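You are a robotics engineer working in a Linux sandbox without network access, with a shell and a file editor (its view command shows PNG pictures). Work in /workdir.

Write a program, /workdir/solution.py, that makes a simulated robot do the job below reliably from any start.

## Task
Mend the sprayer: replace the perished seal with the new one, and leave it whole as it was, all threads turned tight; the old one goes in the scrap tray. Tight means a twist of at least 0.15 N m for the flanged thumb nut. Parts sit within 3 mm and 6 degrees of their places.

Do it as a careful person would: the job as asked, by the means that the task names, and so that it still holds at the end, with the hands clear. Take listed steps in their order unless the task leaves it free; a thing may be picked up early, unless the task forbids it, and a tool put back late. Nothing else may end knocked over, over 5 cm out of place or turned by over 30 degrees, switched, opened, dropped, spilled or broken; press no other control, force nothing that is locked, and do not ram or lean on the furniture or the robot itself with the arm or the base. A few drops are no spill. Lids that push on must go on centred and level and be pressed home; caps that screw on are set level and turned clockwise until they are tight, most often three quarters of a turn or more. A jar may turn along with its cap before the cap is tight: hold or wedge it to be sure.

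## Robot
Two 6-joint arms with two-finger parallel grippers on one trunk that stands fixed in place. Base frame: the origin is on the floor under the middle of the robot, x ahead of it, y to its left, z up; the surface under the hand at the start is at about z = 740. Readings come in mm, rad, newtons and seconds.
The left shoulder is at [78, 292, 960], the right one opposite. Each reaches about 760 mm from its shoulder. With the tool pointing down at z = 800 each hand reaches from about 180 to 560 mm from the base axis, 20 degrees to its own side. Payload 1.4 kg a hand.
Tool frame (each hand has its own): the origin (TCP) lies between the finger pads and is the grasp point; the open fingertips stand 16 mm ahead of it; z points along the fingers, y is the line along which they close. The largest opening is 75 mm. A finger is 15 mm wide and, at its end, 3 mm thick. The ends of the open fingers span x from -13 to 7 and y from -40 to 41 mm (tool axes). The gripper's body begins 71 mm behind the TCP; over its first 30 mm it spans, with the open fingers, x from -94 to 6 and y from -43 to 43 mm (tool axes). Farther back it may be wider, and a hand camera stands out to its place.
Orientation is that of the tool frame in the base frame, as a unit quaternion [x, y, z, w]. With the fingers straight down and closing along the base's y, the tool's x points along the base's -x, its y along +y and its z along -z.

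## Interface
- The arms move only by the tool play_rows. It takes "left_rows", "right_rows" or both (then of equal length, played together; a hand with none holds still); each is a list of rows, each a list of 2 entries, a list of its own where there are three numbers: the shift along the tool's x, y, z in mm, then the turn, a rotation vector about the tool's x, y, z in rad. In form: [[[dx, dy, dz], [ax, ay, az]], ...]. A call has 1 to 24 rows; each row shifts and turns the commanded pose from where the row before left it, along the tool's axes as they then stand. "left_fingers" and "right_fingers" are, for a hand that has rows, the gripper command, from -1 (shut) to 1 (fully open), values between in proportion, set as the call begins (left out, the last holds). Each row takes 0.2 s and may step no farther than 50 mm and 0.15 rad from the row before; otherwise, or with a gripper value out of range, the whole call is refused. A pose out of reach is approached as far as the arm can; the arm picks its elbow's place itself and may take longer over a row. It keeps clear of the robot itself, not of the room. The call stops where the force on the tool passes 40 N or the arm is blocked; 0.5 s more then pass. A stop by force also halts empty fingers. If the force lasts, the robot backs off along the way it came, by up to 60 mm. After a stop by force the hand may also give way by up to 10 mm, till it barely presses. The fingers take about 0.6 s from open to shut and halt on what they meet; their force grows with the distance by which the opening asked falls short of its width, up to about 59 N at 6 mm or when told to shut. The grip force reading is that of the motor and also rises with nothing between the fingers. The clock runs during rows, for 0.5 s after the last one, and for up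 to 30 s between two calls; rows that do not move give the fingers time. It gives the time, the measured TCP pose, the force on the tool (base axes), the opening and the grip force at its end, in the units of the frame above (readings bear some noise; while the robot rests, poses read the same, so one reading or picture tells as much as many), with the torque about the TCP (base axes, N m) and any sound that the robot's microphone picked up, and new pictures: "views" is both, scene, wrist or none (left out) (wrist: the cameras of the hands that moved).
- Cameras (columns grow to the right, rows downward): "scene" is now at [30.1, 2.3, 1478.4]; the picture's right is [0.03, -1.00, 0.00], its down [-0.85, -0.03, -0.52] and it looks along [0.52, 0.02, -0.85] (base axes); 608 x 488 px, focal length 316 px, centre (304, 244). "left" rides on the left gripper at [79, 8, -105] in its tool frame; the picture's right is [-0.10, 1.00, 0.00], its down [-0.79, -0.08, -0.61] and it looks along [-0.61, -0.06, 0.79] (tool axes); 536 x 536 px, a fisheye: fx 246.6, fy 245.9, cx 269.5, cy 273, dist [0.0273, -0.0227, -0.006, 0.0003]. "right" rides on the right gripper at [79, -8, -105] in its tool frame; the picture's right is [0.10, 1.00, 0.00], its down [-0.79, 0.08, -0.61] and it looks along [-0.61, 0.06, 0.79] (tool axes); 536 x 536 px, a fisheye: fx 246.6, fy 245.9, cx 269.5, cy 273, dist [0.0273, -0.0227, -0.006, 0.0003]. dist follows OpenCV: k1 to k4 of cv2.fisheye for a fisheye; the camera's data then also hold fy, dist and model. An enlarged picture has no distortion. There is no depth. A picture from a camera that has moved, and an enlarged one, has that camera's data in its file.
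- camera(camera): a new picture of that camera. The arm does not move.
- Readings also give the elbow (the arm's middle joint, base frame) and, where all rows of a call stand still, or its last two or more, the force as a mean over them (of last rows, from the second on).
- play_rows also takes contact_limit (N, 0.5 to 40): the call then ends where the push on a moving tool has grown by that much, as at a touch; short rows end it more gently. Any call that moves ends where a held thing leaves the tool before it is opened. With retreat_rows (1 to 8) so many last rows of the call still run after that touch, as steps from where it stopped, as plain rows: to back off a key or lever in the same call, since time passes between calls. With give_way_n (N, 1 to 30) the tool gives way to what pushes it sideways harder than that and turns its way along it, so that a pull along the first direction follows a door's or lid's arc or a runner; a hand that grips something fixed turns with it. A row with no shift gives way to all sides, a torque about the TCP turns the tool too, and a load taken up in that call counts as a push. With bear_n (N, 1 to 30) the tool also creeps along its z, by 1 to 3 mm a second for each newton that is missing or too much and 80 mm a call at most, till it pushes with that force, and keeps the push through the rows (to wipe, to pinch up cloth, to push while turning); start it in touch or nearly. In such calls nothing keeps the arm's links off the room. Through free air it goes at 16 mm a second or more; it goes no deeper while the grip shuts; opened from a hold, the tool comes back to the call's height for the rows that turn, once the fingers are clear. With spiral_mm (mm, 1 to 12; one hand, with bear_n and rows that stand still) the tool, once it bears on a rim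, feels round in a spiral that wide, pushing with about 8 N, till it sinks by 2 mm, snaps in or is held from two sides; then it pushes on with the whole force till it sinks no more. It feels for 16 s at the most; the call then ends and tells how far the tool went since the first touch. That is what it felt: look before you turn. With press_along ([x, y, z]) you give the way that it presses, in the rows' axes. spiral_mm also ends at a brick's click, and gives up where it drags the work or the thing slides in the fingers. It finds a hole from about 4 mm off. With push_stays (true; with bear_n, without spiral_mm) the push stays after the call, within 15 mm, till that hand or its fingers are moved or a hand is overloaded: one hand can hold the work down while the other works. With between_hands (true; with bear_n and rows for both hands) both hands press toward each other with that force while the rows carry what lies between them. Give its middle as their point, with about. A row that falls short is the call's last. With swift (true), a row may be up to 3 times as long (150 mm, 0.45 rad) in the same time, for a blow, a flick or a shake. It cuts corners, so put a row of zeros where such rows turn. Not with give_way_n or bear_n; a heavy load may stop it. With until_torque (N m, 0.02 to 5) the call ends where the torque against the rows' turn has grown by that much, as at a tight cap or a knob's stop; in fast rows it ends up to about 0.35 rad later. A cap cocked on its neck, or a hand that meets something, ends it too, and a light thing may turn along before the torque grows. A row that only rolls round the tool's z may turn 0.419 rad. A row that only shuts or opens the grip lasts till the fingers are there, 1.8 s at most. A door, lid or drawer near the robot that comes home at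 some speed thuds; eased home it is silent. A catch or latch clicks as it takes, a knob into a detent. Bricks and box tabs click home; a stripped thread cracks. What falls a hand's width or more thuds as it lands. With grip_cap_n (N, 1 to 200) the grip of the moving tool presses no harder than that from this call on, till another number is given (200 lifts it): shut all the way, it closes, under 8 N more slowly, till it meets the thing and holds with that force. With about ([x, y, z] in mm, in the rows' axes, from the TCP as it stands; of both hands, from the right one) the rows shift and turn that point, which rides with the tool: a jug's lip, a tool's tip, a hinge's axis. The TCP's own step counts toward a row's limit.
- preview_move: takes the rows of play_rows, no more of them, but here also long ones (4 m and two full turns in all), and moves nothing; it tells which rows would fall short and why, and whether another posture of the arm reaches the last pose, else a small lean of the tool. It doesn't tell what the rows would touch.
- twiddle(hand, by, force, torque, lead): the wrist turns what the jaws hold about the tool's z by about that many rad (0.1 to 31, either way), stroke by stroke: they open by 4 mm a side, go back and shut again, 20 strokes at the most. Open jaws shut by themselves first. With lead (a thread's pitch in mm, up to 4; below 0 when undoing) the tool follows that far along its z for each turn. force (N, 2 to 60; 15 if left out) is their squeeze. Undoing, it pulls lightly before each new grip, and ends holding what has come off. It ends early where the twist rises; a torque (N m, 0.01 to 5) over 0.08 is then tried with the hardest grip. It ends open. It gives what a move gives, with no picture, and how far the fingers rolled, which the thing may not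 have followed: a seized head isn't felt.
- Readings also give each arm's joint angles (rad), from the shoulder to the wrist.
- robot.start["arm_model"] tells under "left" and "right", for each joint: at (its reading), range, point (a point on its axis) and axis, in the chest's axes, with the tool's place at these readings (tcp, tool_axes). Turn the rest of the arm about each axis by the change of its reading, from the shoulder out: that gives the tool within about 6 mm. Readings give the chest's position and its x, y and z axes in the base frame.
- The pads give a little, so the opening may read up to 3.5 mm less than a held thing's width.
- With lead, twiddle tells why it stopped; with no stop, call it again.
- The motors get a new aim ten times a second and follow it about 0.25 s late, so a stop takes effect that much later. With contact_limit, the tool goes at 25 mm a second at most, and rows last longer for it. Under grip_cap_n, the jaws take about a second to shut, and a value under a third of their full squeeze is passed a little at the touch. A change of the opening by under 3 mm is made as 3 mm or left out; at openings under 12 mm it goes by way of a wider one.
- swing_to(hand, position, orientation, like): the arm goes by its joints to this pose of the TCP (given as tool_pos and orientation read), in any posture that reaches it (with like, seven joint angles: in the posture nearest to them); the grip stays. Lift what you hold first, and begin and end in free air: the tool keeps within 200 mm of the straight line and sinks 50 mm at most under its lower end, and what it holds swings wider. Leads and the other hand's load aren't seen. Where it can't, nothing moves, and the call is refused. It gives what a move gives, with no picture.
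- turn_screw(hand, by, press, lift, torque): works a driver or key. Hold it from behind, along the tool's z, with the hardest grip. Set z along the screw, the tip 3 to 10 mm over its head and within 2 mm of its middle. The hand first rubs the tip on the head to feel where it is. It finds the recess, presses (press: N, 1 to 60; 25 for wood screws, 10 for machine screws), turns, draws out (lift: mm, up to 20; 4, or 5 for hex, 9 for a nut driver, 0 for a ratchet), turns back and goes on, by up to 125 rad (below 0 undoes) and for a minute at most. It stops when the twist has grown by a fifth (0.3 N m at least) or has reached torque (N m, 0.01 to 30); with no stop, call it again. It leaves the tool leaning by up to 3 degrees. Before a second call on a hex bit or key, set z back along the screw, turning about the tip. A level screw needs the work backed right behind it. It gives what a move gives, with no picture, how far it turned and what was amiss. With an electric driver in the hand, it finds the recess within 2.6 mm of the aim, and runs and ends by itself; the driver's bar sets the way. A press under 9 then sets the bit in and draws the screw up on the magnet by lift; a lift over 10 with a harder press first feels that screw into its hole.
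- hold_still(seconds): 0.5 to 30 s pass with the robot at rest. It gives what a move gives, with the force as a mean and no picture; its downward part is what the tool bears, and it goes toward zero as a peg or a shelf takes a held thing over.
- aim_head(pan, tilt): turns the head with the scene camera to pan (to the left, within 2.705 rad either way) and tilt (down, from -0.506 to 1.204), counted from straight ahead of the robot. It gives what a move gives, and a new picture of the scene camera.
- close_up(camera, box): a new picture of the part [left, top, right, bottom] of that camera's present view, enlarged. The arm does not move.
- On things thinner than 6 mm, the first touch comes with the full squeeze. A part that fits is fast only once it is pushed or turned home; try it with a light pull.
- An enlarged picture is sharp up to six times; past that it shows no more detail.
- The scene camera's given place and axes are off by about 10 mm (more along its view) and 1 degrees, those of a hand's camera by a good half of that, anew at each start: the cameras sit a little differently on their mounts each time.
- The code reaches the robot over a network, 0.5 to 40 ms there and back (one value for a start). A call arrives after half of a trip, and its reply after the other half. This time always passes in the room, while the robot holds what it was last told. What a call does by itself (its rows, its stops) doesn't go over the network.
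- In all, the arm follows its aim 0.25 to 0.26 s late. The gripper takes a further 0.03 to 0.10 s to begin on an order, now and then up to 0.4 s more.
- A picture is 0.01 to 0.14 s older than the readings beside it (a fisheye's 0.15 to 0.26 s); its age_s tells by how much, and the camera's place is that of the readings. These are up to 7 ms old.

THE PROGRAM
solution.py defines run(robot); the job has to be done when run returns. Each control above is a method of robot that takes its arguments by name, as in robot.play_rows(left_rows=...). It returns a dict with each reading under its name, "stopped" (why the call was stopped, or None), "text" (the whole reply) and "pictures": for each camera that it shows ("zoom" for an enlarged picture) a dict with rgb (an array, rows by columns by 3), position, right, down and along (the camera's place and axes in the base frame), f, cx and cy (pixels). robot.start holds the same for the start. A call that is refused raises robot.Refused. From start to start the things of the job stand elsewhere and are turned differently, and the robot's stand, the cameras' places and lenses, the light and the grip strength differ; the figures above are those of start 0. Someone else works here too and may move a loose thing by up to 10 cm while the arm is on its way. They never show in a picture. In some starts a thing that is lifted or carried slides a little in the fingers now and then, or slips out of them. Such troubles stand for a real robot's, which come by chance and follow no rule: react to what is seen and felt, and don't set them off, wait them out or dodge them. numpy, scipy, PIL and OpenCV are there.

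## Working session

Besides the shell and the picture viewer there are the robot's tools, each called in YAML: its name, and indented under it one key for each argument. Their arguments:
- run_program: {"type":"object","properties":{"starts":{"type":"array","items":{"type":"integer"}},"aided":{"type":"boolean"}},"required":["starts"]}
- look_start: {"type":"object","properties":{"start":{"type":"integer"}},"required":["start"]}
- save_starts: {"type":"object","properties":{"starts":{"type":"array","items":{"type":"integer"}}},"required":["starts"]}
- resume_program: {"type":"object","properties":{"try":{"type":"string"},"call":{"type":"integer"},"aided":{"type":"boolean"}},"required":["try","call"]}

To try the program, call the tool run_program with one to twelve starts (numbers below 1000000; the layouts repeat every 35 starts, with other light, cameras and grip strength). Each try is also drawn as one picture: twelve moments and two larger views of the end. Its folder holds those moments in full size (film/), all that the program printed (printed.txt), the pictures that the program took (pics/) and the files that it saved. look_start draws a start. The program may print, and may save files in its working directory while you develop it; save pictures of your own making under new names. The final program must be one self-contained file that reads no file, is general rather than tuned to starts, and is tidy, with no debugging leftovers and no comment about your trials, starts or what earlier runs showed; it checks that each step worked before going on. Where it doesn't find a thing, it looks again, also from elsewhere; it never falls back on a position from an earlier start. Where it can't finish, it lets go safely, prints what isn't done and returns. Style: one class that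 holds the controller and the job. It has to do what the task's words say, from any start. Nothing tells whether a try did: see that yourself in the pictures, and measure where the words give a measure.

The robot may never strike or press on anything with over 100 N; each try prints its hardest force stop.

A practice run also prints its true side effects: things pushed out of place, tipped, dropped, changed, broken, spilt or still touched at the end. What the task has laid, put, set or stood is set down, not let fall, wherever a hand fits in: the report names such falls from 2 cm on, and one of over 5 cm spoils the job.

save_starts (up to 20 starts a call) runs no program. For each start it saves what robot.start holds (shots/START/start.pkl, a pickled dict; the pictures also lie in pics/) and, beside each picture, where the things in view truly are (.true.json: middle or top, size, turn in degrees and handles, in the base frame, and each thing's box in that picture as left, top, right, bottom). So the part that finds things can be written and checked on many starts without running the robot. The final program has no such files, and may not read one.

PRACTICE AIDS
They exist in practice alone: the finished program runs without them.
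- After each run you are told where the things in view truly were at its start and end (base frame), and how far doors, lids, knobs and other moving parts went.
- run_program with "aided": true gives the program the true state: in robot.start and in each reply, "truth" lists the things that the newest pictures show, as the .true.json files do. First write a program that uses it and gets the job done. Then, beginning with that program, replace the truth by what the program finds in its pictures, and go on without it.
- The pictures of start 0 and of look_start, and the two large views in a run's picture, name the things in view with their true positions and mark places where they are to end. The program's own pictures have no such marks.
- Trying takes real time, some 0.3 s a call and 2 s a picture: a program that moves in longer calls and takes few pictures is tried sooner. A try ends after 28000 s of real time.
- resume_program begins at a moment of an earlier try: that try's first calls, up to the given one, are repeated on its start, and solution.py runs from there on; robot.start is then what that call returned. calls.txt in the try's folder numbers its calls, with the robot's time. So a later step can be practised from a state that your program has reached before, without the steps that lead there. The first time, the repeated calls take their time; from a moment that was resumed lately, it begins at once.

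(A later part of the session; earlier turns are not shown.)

```bash
cd /workdir && cat runs/011_start14/dbg.txt | cut -c1-220 | tail -32; cat runs/012_start14/dbg.txt | cut -c1-220 | head -60
```

```text
[100 t115.0] 2 grip l [  0.85   1.91 146.88] lag [ -1. -11.   3.   7.  -3.   0.] F [0.7, 0.1, 0.4] T [-0.11, -0.18, -0.06] w 27.0 24.7
[101 t120.3]    turned l [ -3.38  -5.15 147.97] lag [-11. -12. -13.  13.  18.   4.] F [-0.4, -0.8, -3.9] T [0.05, 0.2, -0.06] w 27.0 24.7
[106 t131.3] 3 grip l [  0.59   1.27 150.96] lag [-3. -8. -1.  3. -2.  3.] F [1.9, -0.1, 0.4] T [-0.03, 0.11, -0.02] w 26.8 24.8
[107 t136.7]    turned l [ -2.94  -4.51 151.35] lag [-10.   8.  -1.   1.  16.  10.] F [-2.2, 0.2, -0.3] T [-0.04, -0.14, 0.01] w 26.8 24.2
   nut True [-0.07 -0.26  0.3 ] [  0.11   0.13 126.39] [-0. -0.] 0.9 [365.0, 111.0, 877.0] -77.0 0
[113 t146.9] 4 grip l [  0.85   1.73 149.13] lag [-2. -3.  5.  7. -4.  2.] F [0.3, 0.2, -0.3] T [0.03, 0.01, 0.02] w 26.8 26.0
[114 t152.2]    turned l [ -3.85  -5.29 150.  ] lag [-12.  -7.  -5.   6.  17.   4.] F [-1.0, -2.2, -2.2] T [-0.02, 0.04, -0.03] w 26.8 26.2
[122 t165.3] 5 grip l [  1.07   1.62 149.48] lag [-0.  3. -0.  5. -6.  1.] F [0.3, 0.1, 1.2] T [0.07, 0.17, 0.02] w 26.8 25.7
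[123 t170.7]    turned l [ -3.44  -5.07 150.34] lag [-13. -11.  -8.  10.  11.   9.] F [-1.8, -0.6, -2.0] T [0.05, -0.05, 0.0] w 26.8 25.4
   nut True [ 0.21  0.18 -0.31] [  0.25   0.28 127.33] [0. 0.] 0.84 [365.0, 111.0, 878.0] -73.0 0
[130 t181.6] 6 grip l [  0.8    1.39 150.91] lag [-2. -2.  7.  2. -1.  3.] F [0.2, -0.6, 0.3] T [0.05, 0.02, 0.03] w 27.0 25.3
[131 t187.0]    turned l [ -2.87  -4.41 151.66] lag [-9. -3. -5.  7. 15.  8.] F [-0.6, -2.2, -1.6] T [-0.01, -0.09, -0.08] w 26.8 24.1
[135 t197.3] 7 grip l [  0.89   0.94 152.05] lag [-3.  4. -5.  5. -2. -2.] F [-0.7, -0.3, -0.2] T [0.0, -0.05, 0.01] w 27.0 25.2
[136 t202.6]    turned l [ -3.19  -4.5  152.78] lag [-9. -0. -3.  3. 16.  8.] F [-2.6, -0.4, -2.1] T [0.0, -0.07, -0.01] w 26.8 24.7
   nut True [ 0.1  -0.11  0.02] [ -1.43  -2.29 131.37] [0. 0.] 0.6 [365.0, 111.0, 879.0] -72.0 0
[143 t213.7] 8 grip l [  0.76   0.65 154.17] lag [ -3. -11.   4.   4.  -5.  -3.] F [-0.3, -0.1, 0.5] T [0.02, -0.1, -0.02] w 27.0 24.4
[144 t219.0]    turned l [ -3.42  -4.74 154.9 ] lag [-13.  -6. -10.  11.  10.   5.] F [0.0, -1.5, -2.0] T [0.11, 0.13, 0.01] w 26.8 23.8
[145 t220.6]    pull 0.4 l [ -4.64  -5.6  155.32] lag [ -4. -23. -20.  25.   0.  -3.] F [0.3, -0.4, -5.5] T [-0.01, -0.01, -0.01] w 26.8 23.6
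   nut True [0.15 0.18 0.09] [  0.22   0.19 129.36] [0.   0.01] 0.86 [365.0, 111.0, 880.0] 108.0 0
[153 t232.8] 9 grip l [  0.57   0.85 153.67] lag [-3.  3.  5.  1. -1.  1.] F [0.2, 0.3, 0.3] T [0.12, 0.14, 0.0] w 27.0 24.0
[154 t238.2]    turned l [ -2.8   -3.85 154.02] lag [-9.  2. -6.  5. 12.  5.] F [-2.0, -0.3, -2.7] T [0.13, 0.06, -0.04] w 27.0 22.9
[155 t239.7]    pull 0.6 l [ -3.55  -4.06 154.58] lag [ -3. -20. -22.  27.   0.  -3.] F [-0.6, 0.2, -6.0] T [0.03, -0.04, 0.03] w 26.8 23.5
   nut True [-0.17 -0.31 -0.1 ] [ -1.54  -2.4  132.6 ] [0.01 0.01] 0.68 [365.0, 111.0, 881.0] -71.0 0
[162 t251.5] 10 grip l [  1.1    1.17 156.15] lag [-1.  7. 11. -1.  0.  1.] F [-0.6, -1.3, 0.0] T [0.05, -0.01, 0.01] w 27.0 24.7
[163 t256.8]    turned l [ -2.94  -4.91 156.98] lag [-10.  -5.  -3.   3.  16.   3.] F [-0.7, -0.9, -2.0] T [0.01, -0.05, -0.04] w 27.0 24.9
[164 t258.4]    pull 0.1 l [ -4.24  -4.95 157.12] lag [ -3. -17. -23.  26.  -0.  -1.] F [-0.9, -1.3, -7.0] T [-0.03, -0.02, -0.04] w 27.0 24.1
   nut True [ 0.19 -0.02  0.01] [  0.26   0.24 130.55] [0. 0.] 0.87 [365.0, 111.0, 881.0] 110.0 0
[170 t269.0] 11 grip l [  0.91   1.15 154.9 ] lag [-0.  6.  1. -1. -9. -1.] F [-1.5, 0.0, 0.0] T [0.06, -0.07, 0.03] w 27.0 24.8
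[171 t274.4]    turned l [ -3.18  -5.05 156.18] lag [-9.  1.  1. -1. 18.  4.] F [-1.3, -1.1, -0.5] T [-0.04, 0.01, 0.01] w 27.0 24.6
[172 t275.9]    pull 6.6 l [ -4.43  -5.7  162.81] lag [ -3. -12.  -3.   3.   2.  -2.] F [0.5, -0.5, -1.9] T [-0.03, -0.03, 0.01] w 27.0 24.2
   nut True [0.45 0.48 0.21] [ -2.43  -1.39 140.85] [ 0.03 -0.01] 0.63 [364.0, 112.0, 889.0] -68.0 0
state state.pkl at call 174
   shot nut_held True [0.12 3.27 0.14 0.01 0.01 0.02]
   shot nut_over False [0. 0. 0. 0. 0. 0.]
[188 t296.1] above l [-111.08   60.64   32.  ] lag [ -8.   7.  -4. -12.  -5.  -8.] F [0.1, 0.3, -0.4] T [0.06, 0.06, 0.01] w 27.0 24.1
[189 t297.4] down 3 l [-111.11   62.     26.47] lag [-5. 16.  1. -6. -3. -7.] F [-0.1, -0.4, -0.2] T [0.03, 0.02, 0.0] w 27.0 23.8
[190 t298.3] down 0 l [-110.     60.49   24.6 ] lag [ -6.  16.  -6. -12.  -4.  -6.] F [-0.3, 0.4, 0.1] T [0.0, 0.01, 0.02] w 27.0 24.5
[191 t299.4] down -3 l [-108.66   60.     23.32] lag [ -6.  23.   5. -15.  -4.  -5.] F [-0.3, -0.1, 1.9] T [0.0, 0.01, 0.03] w 27.0 24.0
[192 t300.8] down -6 l [-108.46   59.89   22.66] lag [ -5.  31.  12. -27.  -4.  -5.] F [-0.7, 1.0, 5.9] T [-0.08, 0.14, 0.0] w 27.0 24.0
   shot nut_lying False [0. 0. 0. 0. 0. 0.]
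   shot ring_high False [0. 0. 0. 0. 0. 0.]
   shot ring_on False [0. 0. 0. 0. 0. 0.]
[206 t321.9] ring at l [ -0.53   0.57 132.56] lag [ -4.  14.  11. -12.  -1.  -5.] F [0.2, 0.0, 0.5] T [-0.01, 0.01, -0.01] w 74.8 0.1
state ring.pkl at call 206
[207 t325.2] grip l [ -0.48   0.66 132.71] lag [ -4.  14.  10. -12.  -2.  -5.] F [-0.4, 0.4, 0.8] T [0.01, 0.0, 0.01] w 57.2 10.5
[208 t326.3] lift 4 l [ -0.44   1.25 134.79] lag [-3. -8. -9.  3. -1. -2.] F [-0.6, 0.0, -0.5] T [-0.03, -0.01, -0.01] w 57.2 10.6
[209 t327.6] lift 8 l [  0.23   0.44 139.  ] lag [-4. -9. -6.  3. -1. -0.] F [0.0, -0.6, -0.9] T [-0.01, -0.03, -0.03] w 57.2 11.0
[210 t329.2] lift 14 l [  0.64   0.26 144.9 ] lag [ -4. -14.   1.  -3.  -3.  -0.] F [0.1, -0.2, -0.9] T [-0.01, -0.02, -0.01] w 57.2 10.5
[211 t330.9] up l [  0.03   0.49 168.54] lag [ -3. -11.   3.  -6.  -4.  -1.] F [-1.5, 1.4, -0.8] T [-0.02, -0.03, -0.01] w 45.2 1.8
   shot ring_held True [-1.96 -1.26 -2.51  0.04 -0.02 -0.  ]
{'new seal': ([362.0, 316.0, 753.0], 0), 'gauze strainer': ([365.0, 111.0, 838.0], 0), 'spray face': ([365.0, 111.0, 854.0], 0), 'bumper ring': ([366.0, 110.0, 890.0], 10), 'flanged thumb nut': ([256.0, 167.0, 750.0], 0)
   shot ring_over False [0. 0. 0. 0. 0. 0.]
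[219 t339.9] above l [-109.83   -9.45   26.36] lag [-2.  2. -4. -1. -5. -4.] F [0.0, 1.0, -0.7] T [0.04, -0.02, 0.01] w 38.5 5.5
[220 t341.1] down 3 l [-110.76   -7.64   21.87] lag [ -3.  17.   3. -11.  -5.  -3.] F [-0.9, 1.4, 4.0] T [-0.03, 0.06, 0.01] w 38.8 6.9
[221 t342.2] down 0 l [-110.85   -7.8    21.79] lag [ -3.  25.   0. -24.  -7.  -1.] F [-1.0, 2.1, 4.4] T [-0.03, 0.1, -0.02] w 38.8 6.3
[222 t343.5] down -3 l [-110.45   -7.51   21.12] lag [ -0.  33.   9. -32.  -6.  -1.] F [-1.2, -0.3, 6.6] T [0.03, -0.08, -0.01] w 38.8 6.7
[223 t345.2] down -6 l [-110.61   -7.63   21.07] lag [  1.  43.  14. -45.  -2.  -1.] F [-1.5, 2.1, 9.6] T [-0.04, -0.04, -0.01] w 38.8 6.5
   shot ring_lying True [ 2.05  1.61  2.31  0.02  0.02 -0.01]
   shot face_high True [-0.99 -1.46 -0.32 -0.05  0.03 -0.03]
   shot face_on True [ 0.06  0.56  0.11  0.01 -0.    0.  ]
[236 t358.4] face at l [ -1.15   0.37 132.52] lag [ -3.   9.  18. -19.  -3.  -0.] F [-0.2, 0.5, 0.4] T [0.01, 0.03, -0.01] w 74.8 0.0
state face.pkl at call 236
  STOPPED 237 play_rows stopped in row 1 (left hand): the held thing left the tool; the commanded pose is now the measured one
[237 t361.1] grip l [ -1.77   0.8  131.39] lag [0. 0. 0. 0. 0. 0.] F [-3.2, 2.2, 0.2] T [0.02, -0.01, 0.05] w 39.0 9.5
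[238 t362.2] lift 4 l [ -1.46   0.73 133.93] lag [ -3. -12.  -8.   4.  -3.  -2.] F [0.5, 0.2, -0.4] T [0.01, 0.0, 0.04] w 39.0 8.0
[239 t363.6] lift 8 l [ -1.56   0.91 137.19] lag [ -1. -17.  -4.  -0.  -1.  -1.] F [-0.9, 0.2, -1.8] T [-0.01, 0.0, -0.01] w 39.0 8.6
[240 t365.1] lift 14 l [ -1.63   1.25 142.63] lag [  0. -17.  -6.   2.   3.   2.] F [0.3, -0.2, -1.9] T [-0.03, -0.01, 0.04] w 39.0 8.5
[241 t367.3] up l [ -1.6    1.1  176.31] lag [ -0. -16.  -7.  -1.   4.  -1.] F [-2.8, 0.4, -1.2] T [-0.08, -0.02, 0.0] w 39.0 8.5
   shot face_held True [-0.63  1.37 -1.34 -0.02 -0.02  0.04]
{'new seal': ([362.0, 316.0, 753.0], 0), 'gauze strainer': ([365.0, 111.0, 838.0], 0), 'spray face': ([365.0, 111.0, 899.0], 0), 'bumper ring': ([258.0, 100.0, 745.0], 0), 'flanged thumb nut': ([256.0, 167.0, 750.0], 0),
   shot face_over True [ 3.02 -0.8   0.64  0.03  0.03  0.02]
[248 t374.4] above l [-110.72  -79.23   35.53] lag [  2.   5.  12. -11.   6.   4.] F [-0.2, 0.8, -0.5] T [0.02, 0.04, 0.0] w 39.0 8.9
[249 t375.6] down 3 l [-110.58  -77.7    31.14] lag [ 1. 11.  3. -5.  5.  0.] F [-0.2, -0.1, 0.2] T [0.02, 0.0, -0.01] w 39.0 8.5
[250 t376.5] down 0 l [-109.85  -79.94   29.23] lag [  2.   9. -11.  -6.   6.   0.] F [-0.4, 0.4, -0.3] T [0.02, 0.01, -0.05] w 39.0 8.7
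[251 t377.6] down -3 l [-109.17  -79.8    27.01] lag [ 1. 15.  3. -2.  2. -3.] F [0.2, -0.8, 1.7] T [0.05, 0.04, -0.03] w 39.0 8.5
[252 t378.7] down -6 l [-109.63  -80.29   27.02] lag [  1.  23. -12.  -5.   1.  -4.] F [-0.2, 1.0, 1.6] T [0.03, 0.07, 0.0] w 39.0 8.9
   shot face_lying True [-0.08  0.3  -1.73 -0.04 -0.05 -0.03]
   shot strainer_high True [-4.41 -1.14  1.4   0.01 -0.06 -0.02]
   shot strainer_on True [ 2.04  0.28  1.15 -0.   -0.01 -0.  ]
[265 t392.6] strainer at l [ -1.31   0.85 111.03] lag [ 2. 16.  2. -4. -1.  3.] F [1.5, -0.8, 0.3] T [0.03, 0.05, -0.02] w 75.0 0.1
state strainer.pkl at call 265
[266 t396.5] grip l [ -3.13   1.72 107.51] lag [ 3.  9. -3. -3.  2.  2.] F [0.8, -0.7, 0.2] T [0.01, 0.04, 0.02] w 48.2 13.0
[267 t397.6] lift 4 l [ -3.27   2.01 110.66] lag [  1. -13.  -9.   2.  -0.  -1.] F [-0.8, -0.2, -1.2] T [-0.02, -0.03, -0.02] w 48.2 12.8
[268 t398.8] lift 8 l [ -3.44   1.8  114.04] lag [  0. -12. -15.   9.   0.  -1.] F [0.3, -1.3, -1.2] T [-0.01, 0.01, -0.03] w 48.2 13.2
[269 t400.3] lift 14 l [ -2.61   1.56 122.08] lag [  1. -10.  -9.   3.   2.  -1.] F [0.8, -0.8, -0.9] T [-0.02, 0.0, 0.0] w 48.2 13.1
[270 t402.8] up l [ -1.36   1.37 167.79] lag [  1.  -7. -19.  11.   4.  -1.] F [0.0, -0.5, -1.6] T [0.01, 0.02, -0.03] w 48.2 12.9
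   shot strainer_held True [ 0.96  0.86 -0.48 -0.01  0.01  0.01]
{'new seal': ([362.0, 316.0, 753.0], 0), 'gauze strainer': ([368.0, 111.0, 898.0], 0), 'spray face': ([256.0, 32.0, 750.0], 0), 'bumper ring': ([258.0, 100.0, 745.0], 0), 'flanged thumb nut': ([256.0, 167.0, 750.0], 0), 
   shot strainer_over True [-0.17 -0.13 -2.2   0.02 -0.   -0.03]
[277 t410.0] above l [-111.04 -149.05   26.84] lag [ 1. 11.  5. -8.  8.  0.] F [0.6, 0.2, 0.5] T [0.02, -0.02, -0.01] w 48.0 11.9
[278 t411.4] down 3 l [-111.86 -147.21   19.38] lag [-1.  9. -3. -2.  5. -2.] F [-1.5, 1.8, -0.4] T [-0.02, 0.01, -0.01] w 48.0 12.7
[279 t412.3] down 0 l [-109.78 -149.99   18.97] lag [ 0. 12. -7. -3.  2. -2.] F [0.5, 0.1, 0.3] T [0.01, -0.03, 0.0] w 48.0 12.2
```

```bash
cd /workdir && cat e9.py; cat runs/014_start14/dbg.txt | cut -c1-600 | head -30; ls runs/014_start14; tail -5 runs/013_start14/calls.txt; cat runs/013_start14/printed.txt | head; tail -22 runs/013_start14/dbg.txt | cut -c1-220
```

```text
def short(r): return [l for l in r['text'].split('\n') if not l.startswith(('left_','right_','chest','head','time'))], [k for k in r if not k.startswith(('left_','right_','chest','head','time'))]
def rows_to(j,h,goals):
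    last=j.read_pose(h); rows=[]
    for g in goals:
        g=j.inverse(j.base[h])@g; w=j.gap(g,last); rows.append([(last[:3,:3].T@w[:3]).tolist(),(last[:3,:3].T@w[3:]).tolist()]); last=g
    return rows
def run(robot):
    j=Dev(robot); h='left'
    j.move(h,j.stance((260,100,200),-0.8,.18))
    for xy in ((258,100),(245,20),(245,170),(245,-60),(295,60)):
        for a in (-130,-110,-90,-70,-45,0,30):
            g=j.pinch(np.array([*xy,2.5]),np.radians(a),.18)
            r=j.call('preview_move',left_rows=rows_to(j,h,[j.nudged(g,150*UP),j.nudged(g,60*UP),g])); P(xy,a,short(r)[0])
    P(r)
    g=j.pinch(np.array([258,100,25.]),np.radians(-130),.18)
    j.move(h,j.nudged(g,130*UP)); j.st(h); P(short(j.now))
    j.move(h,g); j.st(h); P(short(j.now)); P(j.now['stopped'])
    j.move(h,j.nudged(g,130*UP)); j.st(h); P(short(j.now))
(258, 100) -130 ["left hand would fall short: row 3 (row 3: the arm would meet the robot's body; short by 36.0 mm and 0.0 rad; no clear posture reaches the last pose from here; it does with the tool turned by [0.175, 0.192, -0.052] rad about the base axes)"]
(258, 100) -110 ['every row is in reach']
(258, 100) -90 ['every row is in reach']
(258, 100) -70 ['every row is in reach']
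(258, 100) -45 ['every row is in reach']
(258, 100) 0 ["left hand would fall short: row 3 (row 3: the arm would meet the robot's body; short by 14.0 mm and 0.0 rad; no clear posture reaches the last pose from here; it does with the tool turned by [-0.175, 0.192, -0.035] rad about the base axes)"]
(258, 100) 30 ["left hand would fall short: row 3 (row 3: the arm would meet the robot's body; short by 12.0 mm and 0.0 rad; no clear posture reaches the last pose from here; it does with the tool turned by [-0.244, 0.07, -0.035] rad about the base axes)"]
(245, 20) -130 ["left hand would fall short: row 3 (row 3: the arm would meet the robot's body; short by 47.0 mm and 0.0 rad; no clear posture reaches the last pose from here; it does with the tool turned by [-0.017, 0.262, -0.035] rad about the base axes)"]
(245, 20) -110 ["left hand would fall short: row 3 (row 3: the arm would meet the robot's body; short by 40.0 mm and 0.0 rad; no clear posture reaches the last pose from here; it does with the tool turned by [0.087, 0.244, -0.052] rad about the base axes)"]
(245, 20) -90 ['every row is in reach']
(245, 20) -70 ['every row is in reach']
(245, 20) -45 ["left hand would fall short: row 3 (row 3: the arm would meet the robot's body; short by 9.0 mm and 0.0 rad; no clear posture reaches the last pose from here; it does with the tool turned by [-0.175, 0.192, -0.052] rad about the base axes)"]
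(245, 20) 0 ["left hand would fall short: row 3 (row 3: the arm would meet the robot's body; short by 14.0 mm and 0.0 rad; no clear posture reaches the last pose from here; it does with the tool turned by [-0.175, 0.192, -0.035] rad about the base axes)"]
(245, 20) 30 ["left hand would fall short: row 3 (row 3: the arm would meet the robot's body; short by 14.0 mm and 0.0 rad; no clear posture reaches the last pose from here; it does with the tool turned by [-0.244, 0.07, -0.035] rad about the base axes)"]
(245, 170) -130 ["left hand would fall short: row 3 (row 3: the arm would meet the robot's body; short by 46.0 mm and 0.0 rad; no clear posture reaches the last pose from here; it does with the tool turned by [-0.017, 0.262, -0.035] rad about the base axes)"]
(245, 170) -110 ["left hand would fall short: row 3 (row 3: the arm would meet the robot's body; short by 37.0 mm and 0.0 rad; no clear posture reaches the last pose from here; it does with the tool turned by [0.087, 0.244, -0.052] rad about the base axes)"]
(245, 170) -90 ['every row is in reach']
(245, 170) -70 ['every row is in reach']
(245, 170) -45 ["left hand would fall short: row 3 (row 3: the arm would meet the robot's body; short by 6.0 mm and 0.0 rad; no clear posture reaches the last pose from here; it does with the tool turned by [-0.175, 0.192, -0.052] rad about the base axes)"]
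(245, 170) 0 ["left hand would fall short: row 3 (row 3: the arm would meet the robot's body; short by 14.0 mm and 0.0 rad; no clear posture reaches the last pose from here; it does with the tool turned by [-0.175, 0.192, -0.035] rad about the base axes)"]
(245, 170) 30 ["left hand would fall short: row 3 (row 3: the arm would meet the robot's body; short by 14.0 mm and 0.0 rad; no clear posture reaches the last pose from here; it does with the tool turned by [-0.244, 0.07, -0.035] rad about the base axes)"]
(245, -60) -130 ["left hand would fall short: row 3 (row 3: the arm would meet the robot's body; short by 47.0 mm and 0.0 rad; no clear posture reaches the last pose from here; it does with the tool turned by [0.332, 0.384, -0.087] rad about the base axes)"]
(245, -60) -110 ["left hand would fall short: row 3 (row 3: the arm would meet the robot's body; short by 41.0 mm and 0.0 rad; no clear posture reaches the last pose from here; it does with the tool turned by [0.087, 0.244, -0.052] rad about the base axes)"]
(245, -60) -90 ['every row is in reach']
(245, -60) -70 ['every row is in reach']
(245, -60) -45 ["left hand would fall short: row 3 (row 3: the arm would meet the robot's body; short by 9.0 mm and 0.0 rad; no clear posture reaches the last pose from here; it does with the tool turned by [-0.175, 0.192, -0.052] rad about the base axes)"]
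(245, -60) 0 ["left hand would fall short: row 3 (row 3: the arm would meet the robot's body; short by 14.0 mm and 0.0 rad; no clear posture reaches the last pose from here; it does with the tool turned by [-0.175, 0.192, -0.035] rad about the base axes)"]
(245, -60) 30 ["left hand would fall short: row 3 (row 3: the arm would meet the robot's body; short by 14.0 mm and 0.0 rad; no clear posture reaches the last pose from here; it does with the tool turned by [-0.244, 0.07, -0.035] rad about the base axes)"]
(295, 60) -130 ['every row is in reach']
(295, 60) -110 ['every row is in reach']
calls.txt
dbg.txt
film
film.png
pics
printed.txt
solution.py
541 792.5 s play_rows
542 793.8 s play_rows
543 793.8 s camera
544 793.9 s close_up
545 802.8 s play_rows
   [503] fit ring q0.99 (array([-108.12,  -11.79,   -1.64]), array([0.4, 0.1])) guess [-108.49  -11.52   -0.95] true [-107.0, -11.0, 0.0] tilt 0 yaw -125.0
[510 t742.7] fingers 56.0 None l [-128.9    11.49   60.09] lag [   6.  211.   43. -286.    7.   13.] F [0.8, -0.7, 0.6] T [0.01, 0.03, 0.01] w 55.8 0.1
   [513] fit ring q0.98 (array([-108.34,  -11.33,   -0.67]), array([0.48, 0.02])) guess [-101.14  -17.69   21.4 ] true [-107.0, -11.0, 0.0] tilt 0 yaw -125.0
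   [517] fit ring q0.38 None guess [-25.59  14.22 192.22] true [-107.0, -11.0, 0.0] tilt 0 yaw -125.0
   [517] stand l False wide q0.69 [0. 0. 0. 0. 0. 0.] trim [ 1.34 -0.44  0.25]
   [517] stand l False  q0.69 [0. 0. 0. 0. 0. 0.] trim [ 1.34 -0.44  0.25]
   inhand [ 9.95 27.67 81.23] [-9.37 -3.57] at [-25.59  14.22 192.22] true [-107.0, -11.0, 0.0] tilt 0 yaw -125.0
   [527] fit ring q0.37 None guess [-26.48  17.   193.86] true [-107.0, -11.0, 0.0] tilt 0 yaw -125.0
   [527] stand l False wide q0.73 [0. 0. 0. 0. 0. 0.] trim [ 1.34 -0.44  0.25]
   [527] stand l False  q0.73 [0. 0. 0. 0. 0. 0.] trim [ 1.34 -0.44  0.25]
   inhand [ 9.95 27.67 81.23] [-9.37 -3.57] at [-26.48  17.   193.86] true [-107.0, -11.0, 0.0] tilt 0 yaw -125.0
state ring.pkl at call 527
OFF 0.0 0.0 [-27.85  18.7  202.8 ] [-21.8    4.22 152.48]
[538 t784.7]  l [-39.19 -16.11 234.63] lag [ -74.  101.  129. -218.   79.  171.] F [0.7, -1.2, -0.1] T [0.02, -0.01, 0.0] w 55.8 0.1
[539 t787.5] near seat l [-40.77 -17.72 241.74] lag [ -80.  113.  134. -222.   80.  169.] F [0.6, -0.1, 0.8] T [0.0, 0.04, 0.01] w 55.8 0.1
lower 39.14314115147664
[540 t791.4] seat l [-41.39 -17.89 234.91] lag [ -81.  117.  125. -218.   82.  172.] F [0.0, -0.5, 1.0] T [0.01, 0.03, -0.02] w 55.8 0.0
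[541 t792.5] fingers 75 None l [-41.18 -18.28 234.95] lag [ -81.  117.  125. -217.   82.  170.] F [-0.1, -1.1, 1.2] T [-0.02, 0.02, -0.02] w 74.8 0.1
   [544] stand l False wide q0.71 [0. 0. 0. 0. 0. 0.] trim [ 1.34 -0.44  0.25]
   [544] stand l False  q0.71 [0. 0. 0. 0. 0. 0.] trim [ 1.34 -0.44  0.25]
   [544] fit ring q0.40 None guess [  0.   0. 114.] true [-107.0, -11.0, 0.0] tilt 0 yaw -125.0
state state.pkl at call 545
```

```bash
cd /workdir && tail -9 runs/014_start14/dbg.txt | cut -c1-900; cat runs/012_start14/dbg.txt | cut -c1-200 | tail -32
```

```text
(295, 60) 30 ['every row is in reach']
{'stopped': None, 'text': 'every row is in reach', 'every row is in reach': '', 'truth': [{'name': 'new seal', 'centre': [362.0, 316.0, 753.0], 'size': [45.0, 45.0, 10.0], 'yaw': -51.0, 'tilt': 0, 'foot_top_z': [748.0, 758.0]}, {'name': 'gauze strainer', 'centre': [365.0, 111.0, 838.0], 'size': [49.0, 49.0, 12.0], 'yaw': -90.0, 'tilt': 0, 'foot_top_z': [832.0, 844.0]}, {'name': 'spray face', 'centre': [365.0, 111.0, 854.0], 'size': [53.0, 53.0, 20.0], 'yaw': -90.0, 'tilt': 0, 'foot_top_z': [844.0, 864.0]}, {'name': 'bumper ring', 'centre': [365.0, 111.0, 859.0], 'size': [58.0, 58.0, 10.0], 'yaw': -90.0, 'tilt': 0, 'foot_top_z': [854.0, 864.0]}, {'name': 'flanged thumb nut', 'centre': [365.0, 111.0, 874.0], 'size': [47.0, 47.0, 20.0], 'yaw': -90.0, 'tilt': 0, 'foot_top_z': [864.0, 884.0]}, {'name': 'perished seal', 'centre': [365.0, 111.0, 827.0], 'size': [45.0, 45.0, 10.0], 'yaw': -90.0,
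[37 t7.2]  l [257.65 100.37 170.7 ] lag [ -3.   2.   8.   6.  -7. -10.] F [0.1, 0.3, 0.8] T [0.04, -0.02, -0.03] w 75.0 0.0
(["left joints allow a turn about the tool's z of: [0.524, -3.665]"], ['stopped', 'text', "left joints allow a turn about the tool's z of", 'truth', 'pictures'])
[38 t9.1]  l [258.7  101.41  56.41] lag [ -3.  50.  24. -67.  -3.   1.] F [-0.8, -0.3, 0.5] T [0.01, -0.02, 0.01] w 75.0 0.1
(["left hand out of reach, approached as far as the arm can: row 7 (row 7: the arm would meet the robot's body; short by 9.0 mm and 0.0 rad)", "left joints allow a turn about the tool's z of: [0.0, -3.665]"], ['stopped', 'text', 'left hand out of reach, approached as far as the arm can', "left joints allow a turn about the tool's z of", 'truth', 'pictures'])
None
[39 t11.1]  l [258.89 100.57 185.82] lag [ -2.   1.  35. -50.   1.   3.] F [-0.5, 0.2, -1.2] T [-0.06, 0.02, -0.03] w 75.0 0.0
(["left joints allow a turn about the tool's z of: [0.524, -3.665]"], ['stopped', 'text', "left joints allow a turn about the tool's z of", 'truth', 'pictures'])
[269 t400.3] lift 14 l [ -2.61   1.56 122.08] lag [  1. -10.  -9.   3.   2.  -1.] F [0.8, -0.8, -0.9] T [-0.02, 0.0, 0.0] w 48.2 13.1
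[270 t402.8] up l [ -1.36   1.37 167.79] lag [  1.  -7. -19.  11.   4.  -1.] F [0.0, -0.5, -1.6] T [0.01, 0.02, -0.03] w 48.2 12.9
   shot strainer_held True [ 0.96  0.86 -0.48 -0.01  0.01  0.01]
{'new seal': ([362.0, 316.0, 753.0], 0), 'gauze strainer': ([368.0, 111.0, 898.0], 0), 'spray face': ([256.0, 32.0, 750.0], 0), 'bumper ring': ([258.0, 100.0, 745.0], 0), 'flanged thumb nut': ([256.0,
   shot strainer_over True [-0.17 -0.13 -2.2   0.02 -0.   -0.03]
[277 t410.0] above l [-111.04 -149.05   26.84] lag [ 1. 11.  5. -8.  8.  0.] F [0.6, 0.2, 0.5] T [0.02, -0.02, -0.01] w 48.0 11.9
[278 t411.4] down 3 l [-111.86 -147.21   19.38] lag [-1.  9. -3. -2.  5. -2.] F [-1.5, 1.8, -0.4] T [-0.02, 0.01, -0.01] w 48.0 12.7
[279 t412.3] down 0 l [-109.78 -149.99   18.97] lag [ 0. 12. -7. -3.  2. -2.] F [0.5, 0.1, 0.3] T [0.01, -0.03, 0.0] w 48.0 12.2
[280 t413.4] down -3 l [-110.64 -149.36   15.8 ] lag [-0. 13. -0. -2.  4. -1.] F [-0.3, -0.3, 0.0] T [0.02, 0.02, -0.02] w 48.0 12.1
[281 t414.3] down -6 l [-110.22 -149.29   15.9 ] lag [-0. 21. -6. -9.  0. -2.] F [-0.1, 1.0, 2.7] T [-0.05, 0.13, -0.01] w 48.0 13.0
   shot strainer_lying True [ 1.    0.87 -1.71  0.04 -0.02  0.01]
   shot old seal_high True [-2.66 -2.79  3.74  0.    0.03 -0.01]
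   shot old seal_on True [ 1.32  0.7   1.22 -0.    0.01  0.01]
[295 t431.0] old seal at l [ -1.56   1.19 100.39] lag [-1. 15. -8. -2. -2. -2.] F [0.2, 1.1, 0.4] T [-0.01, -0.01, 0.01] w 75.0 0.0
state oldseal.pkl at call 295
[296 t435.6] grip l [ -1.44   0.89 100.38] lag [-1. 15. -8. -0.  0. -0.] F [-1.3, 0.8, 0.8] T [0.04, -0.03, -0.02] w 43.2 12.4
[297 t436.7] lift 4 l [ -1.26   0.07 105.62] lag [ -2.  -7. -10.   3.  -1.  -3.] F [0.3, -1.3, -1.1] T [0.01, -0.01, 0.02] w 43.2 12.2
[298 t437.6] lift 8 l [ -2.08   1.37 106.88] lag [ -2.  -6. -15.   7.  -3.  -5.] F [-2.0, 0.7, -0.8] T [-0.02, -0.04, 0.02] w 43.2 11.8
[299 t439.1] lift 14 l [ -1.24   0.84 114.67] lag [  0.  -9. -11.   4.  -0.  -3.] F [0.1, -1.1, -0.9] T [0.01, -0.03, 0.01] w 43.2 12.5
[300 t441.8] up l [ -2.42   0.68 168.44] lag [ -1.  -3. -23.  12.   5.  -1.] F [0.4, 0.3, -0.4] T [0.01, 0.04, -0.03] w 43.2 12.8
   shot old seal_held True [ 0.73  0.84 -1.19  0.01  0.01  0.01]
{'new seal': ([362.0, 316.0, 753.0], 0), 'gauze strainer': ([256.0, -39.0, 746.0], 0), 'spray face': ([256.0, 32.0, 750.0], 0), 'bumper ring': ([258.0, 100.0, 745.0], 0), 'flanged thumb nut': ([256.0,
   shot old seal_over True [-0.23 -0.09  0.13  0.01 -0.05 -0.  ]
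[308 t449.9] above l [-86.25 121.26  26.51] lag [ -5.  -2.  -2. -11.  -5.  -8.] F [0.1, -0.2, -1.4] T [-0.02, 0.02, 0.01] w 43.2 12.4
[309 t451.2] down 3 l [-85.98 121.22  21.74] lag [ -4.  15.   3. -13.  -4.  -6.] F [-0.3, 0.3, 0.4] T [0.02, 0.01, 0.02] w 43.2 12.1
[310 t452.2] down 0 l [-86.29 121.57  18.29] lag [ -2.  14.   1. -11.  -4.  -7.] F [0.2, -0.9, -0.2] T [0.01, 0.02, -0.03] w 43.2 12.4
[311 t453.1] down -3 l [-86.73 121.52  15.97] lag [ -3.  15.   2. -19.  -4.  -6.] F [-0.2, -1.0, 0.3] T [0.02, 0.01, 0.01] w 43.2 12.2
[312 t454.2] down -6 l [-86.73 121.68  15.74] lag [ -3.  27.   5. -31.  -3.  -4.] F [-1.9, 0.2, 7.4] T [-0.08, 0.13, -0.05] w 43.2 12.0
   shot old seal_lying False [0. 0. 0. 0. 0. 0.]
   shot bare_high True [ 0.48 -0.58  0.43  0.02  0.03  0.02]
   shot bare_low True [-0.88 -1.67 -0.36 -0.04 -0.   -0.01]
state state.pkl at call 326
```

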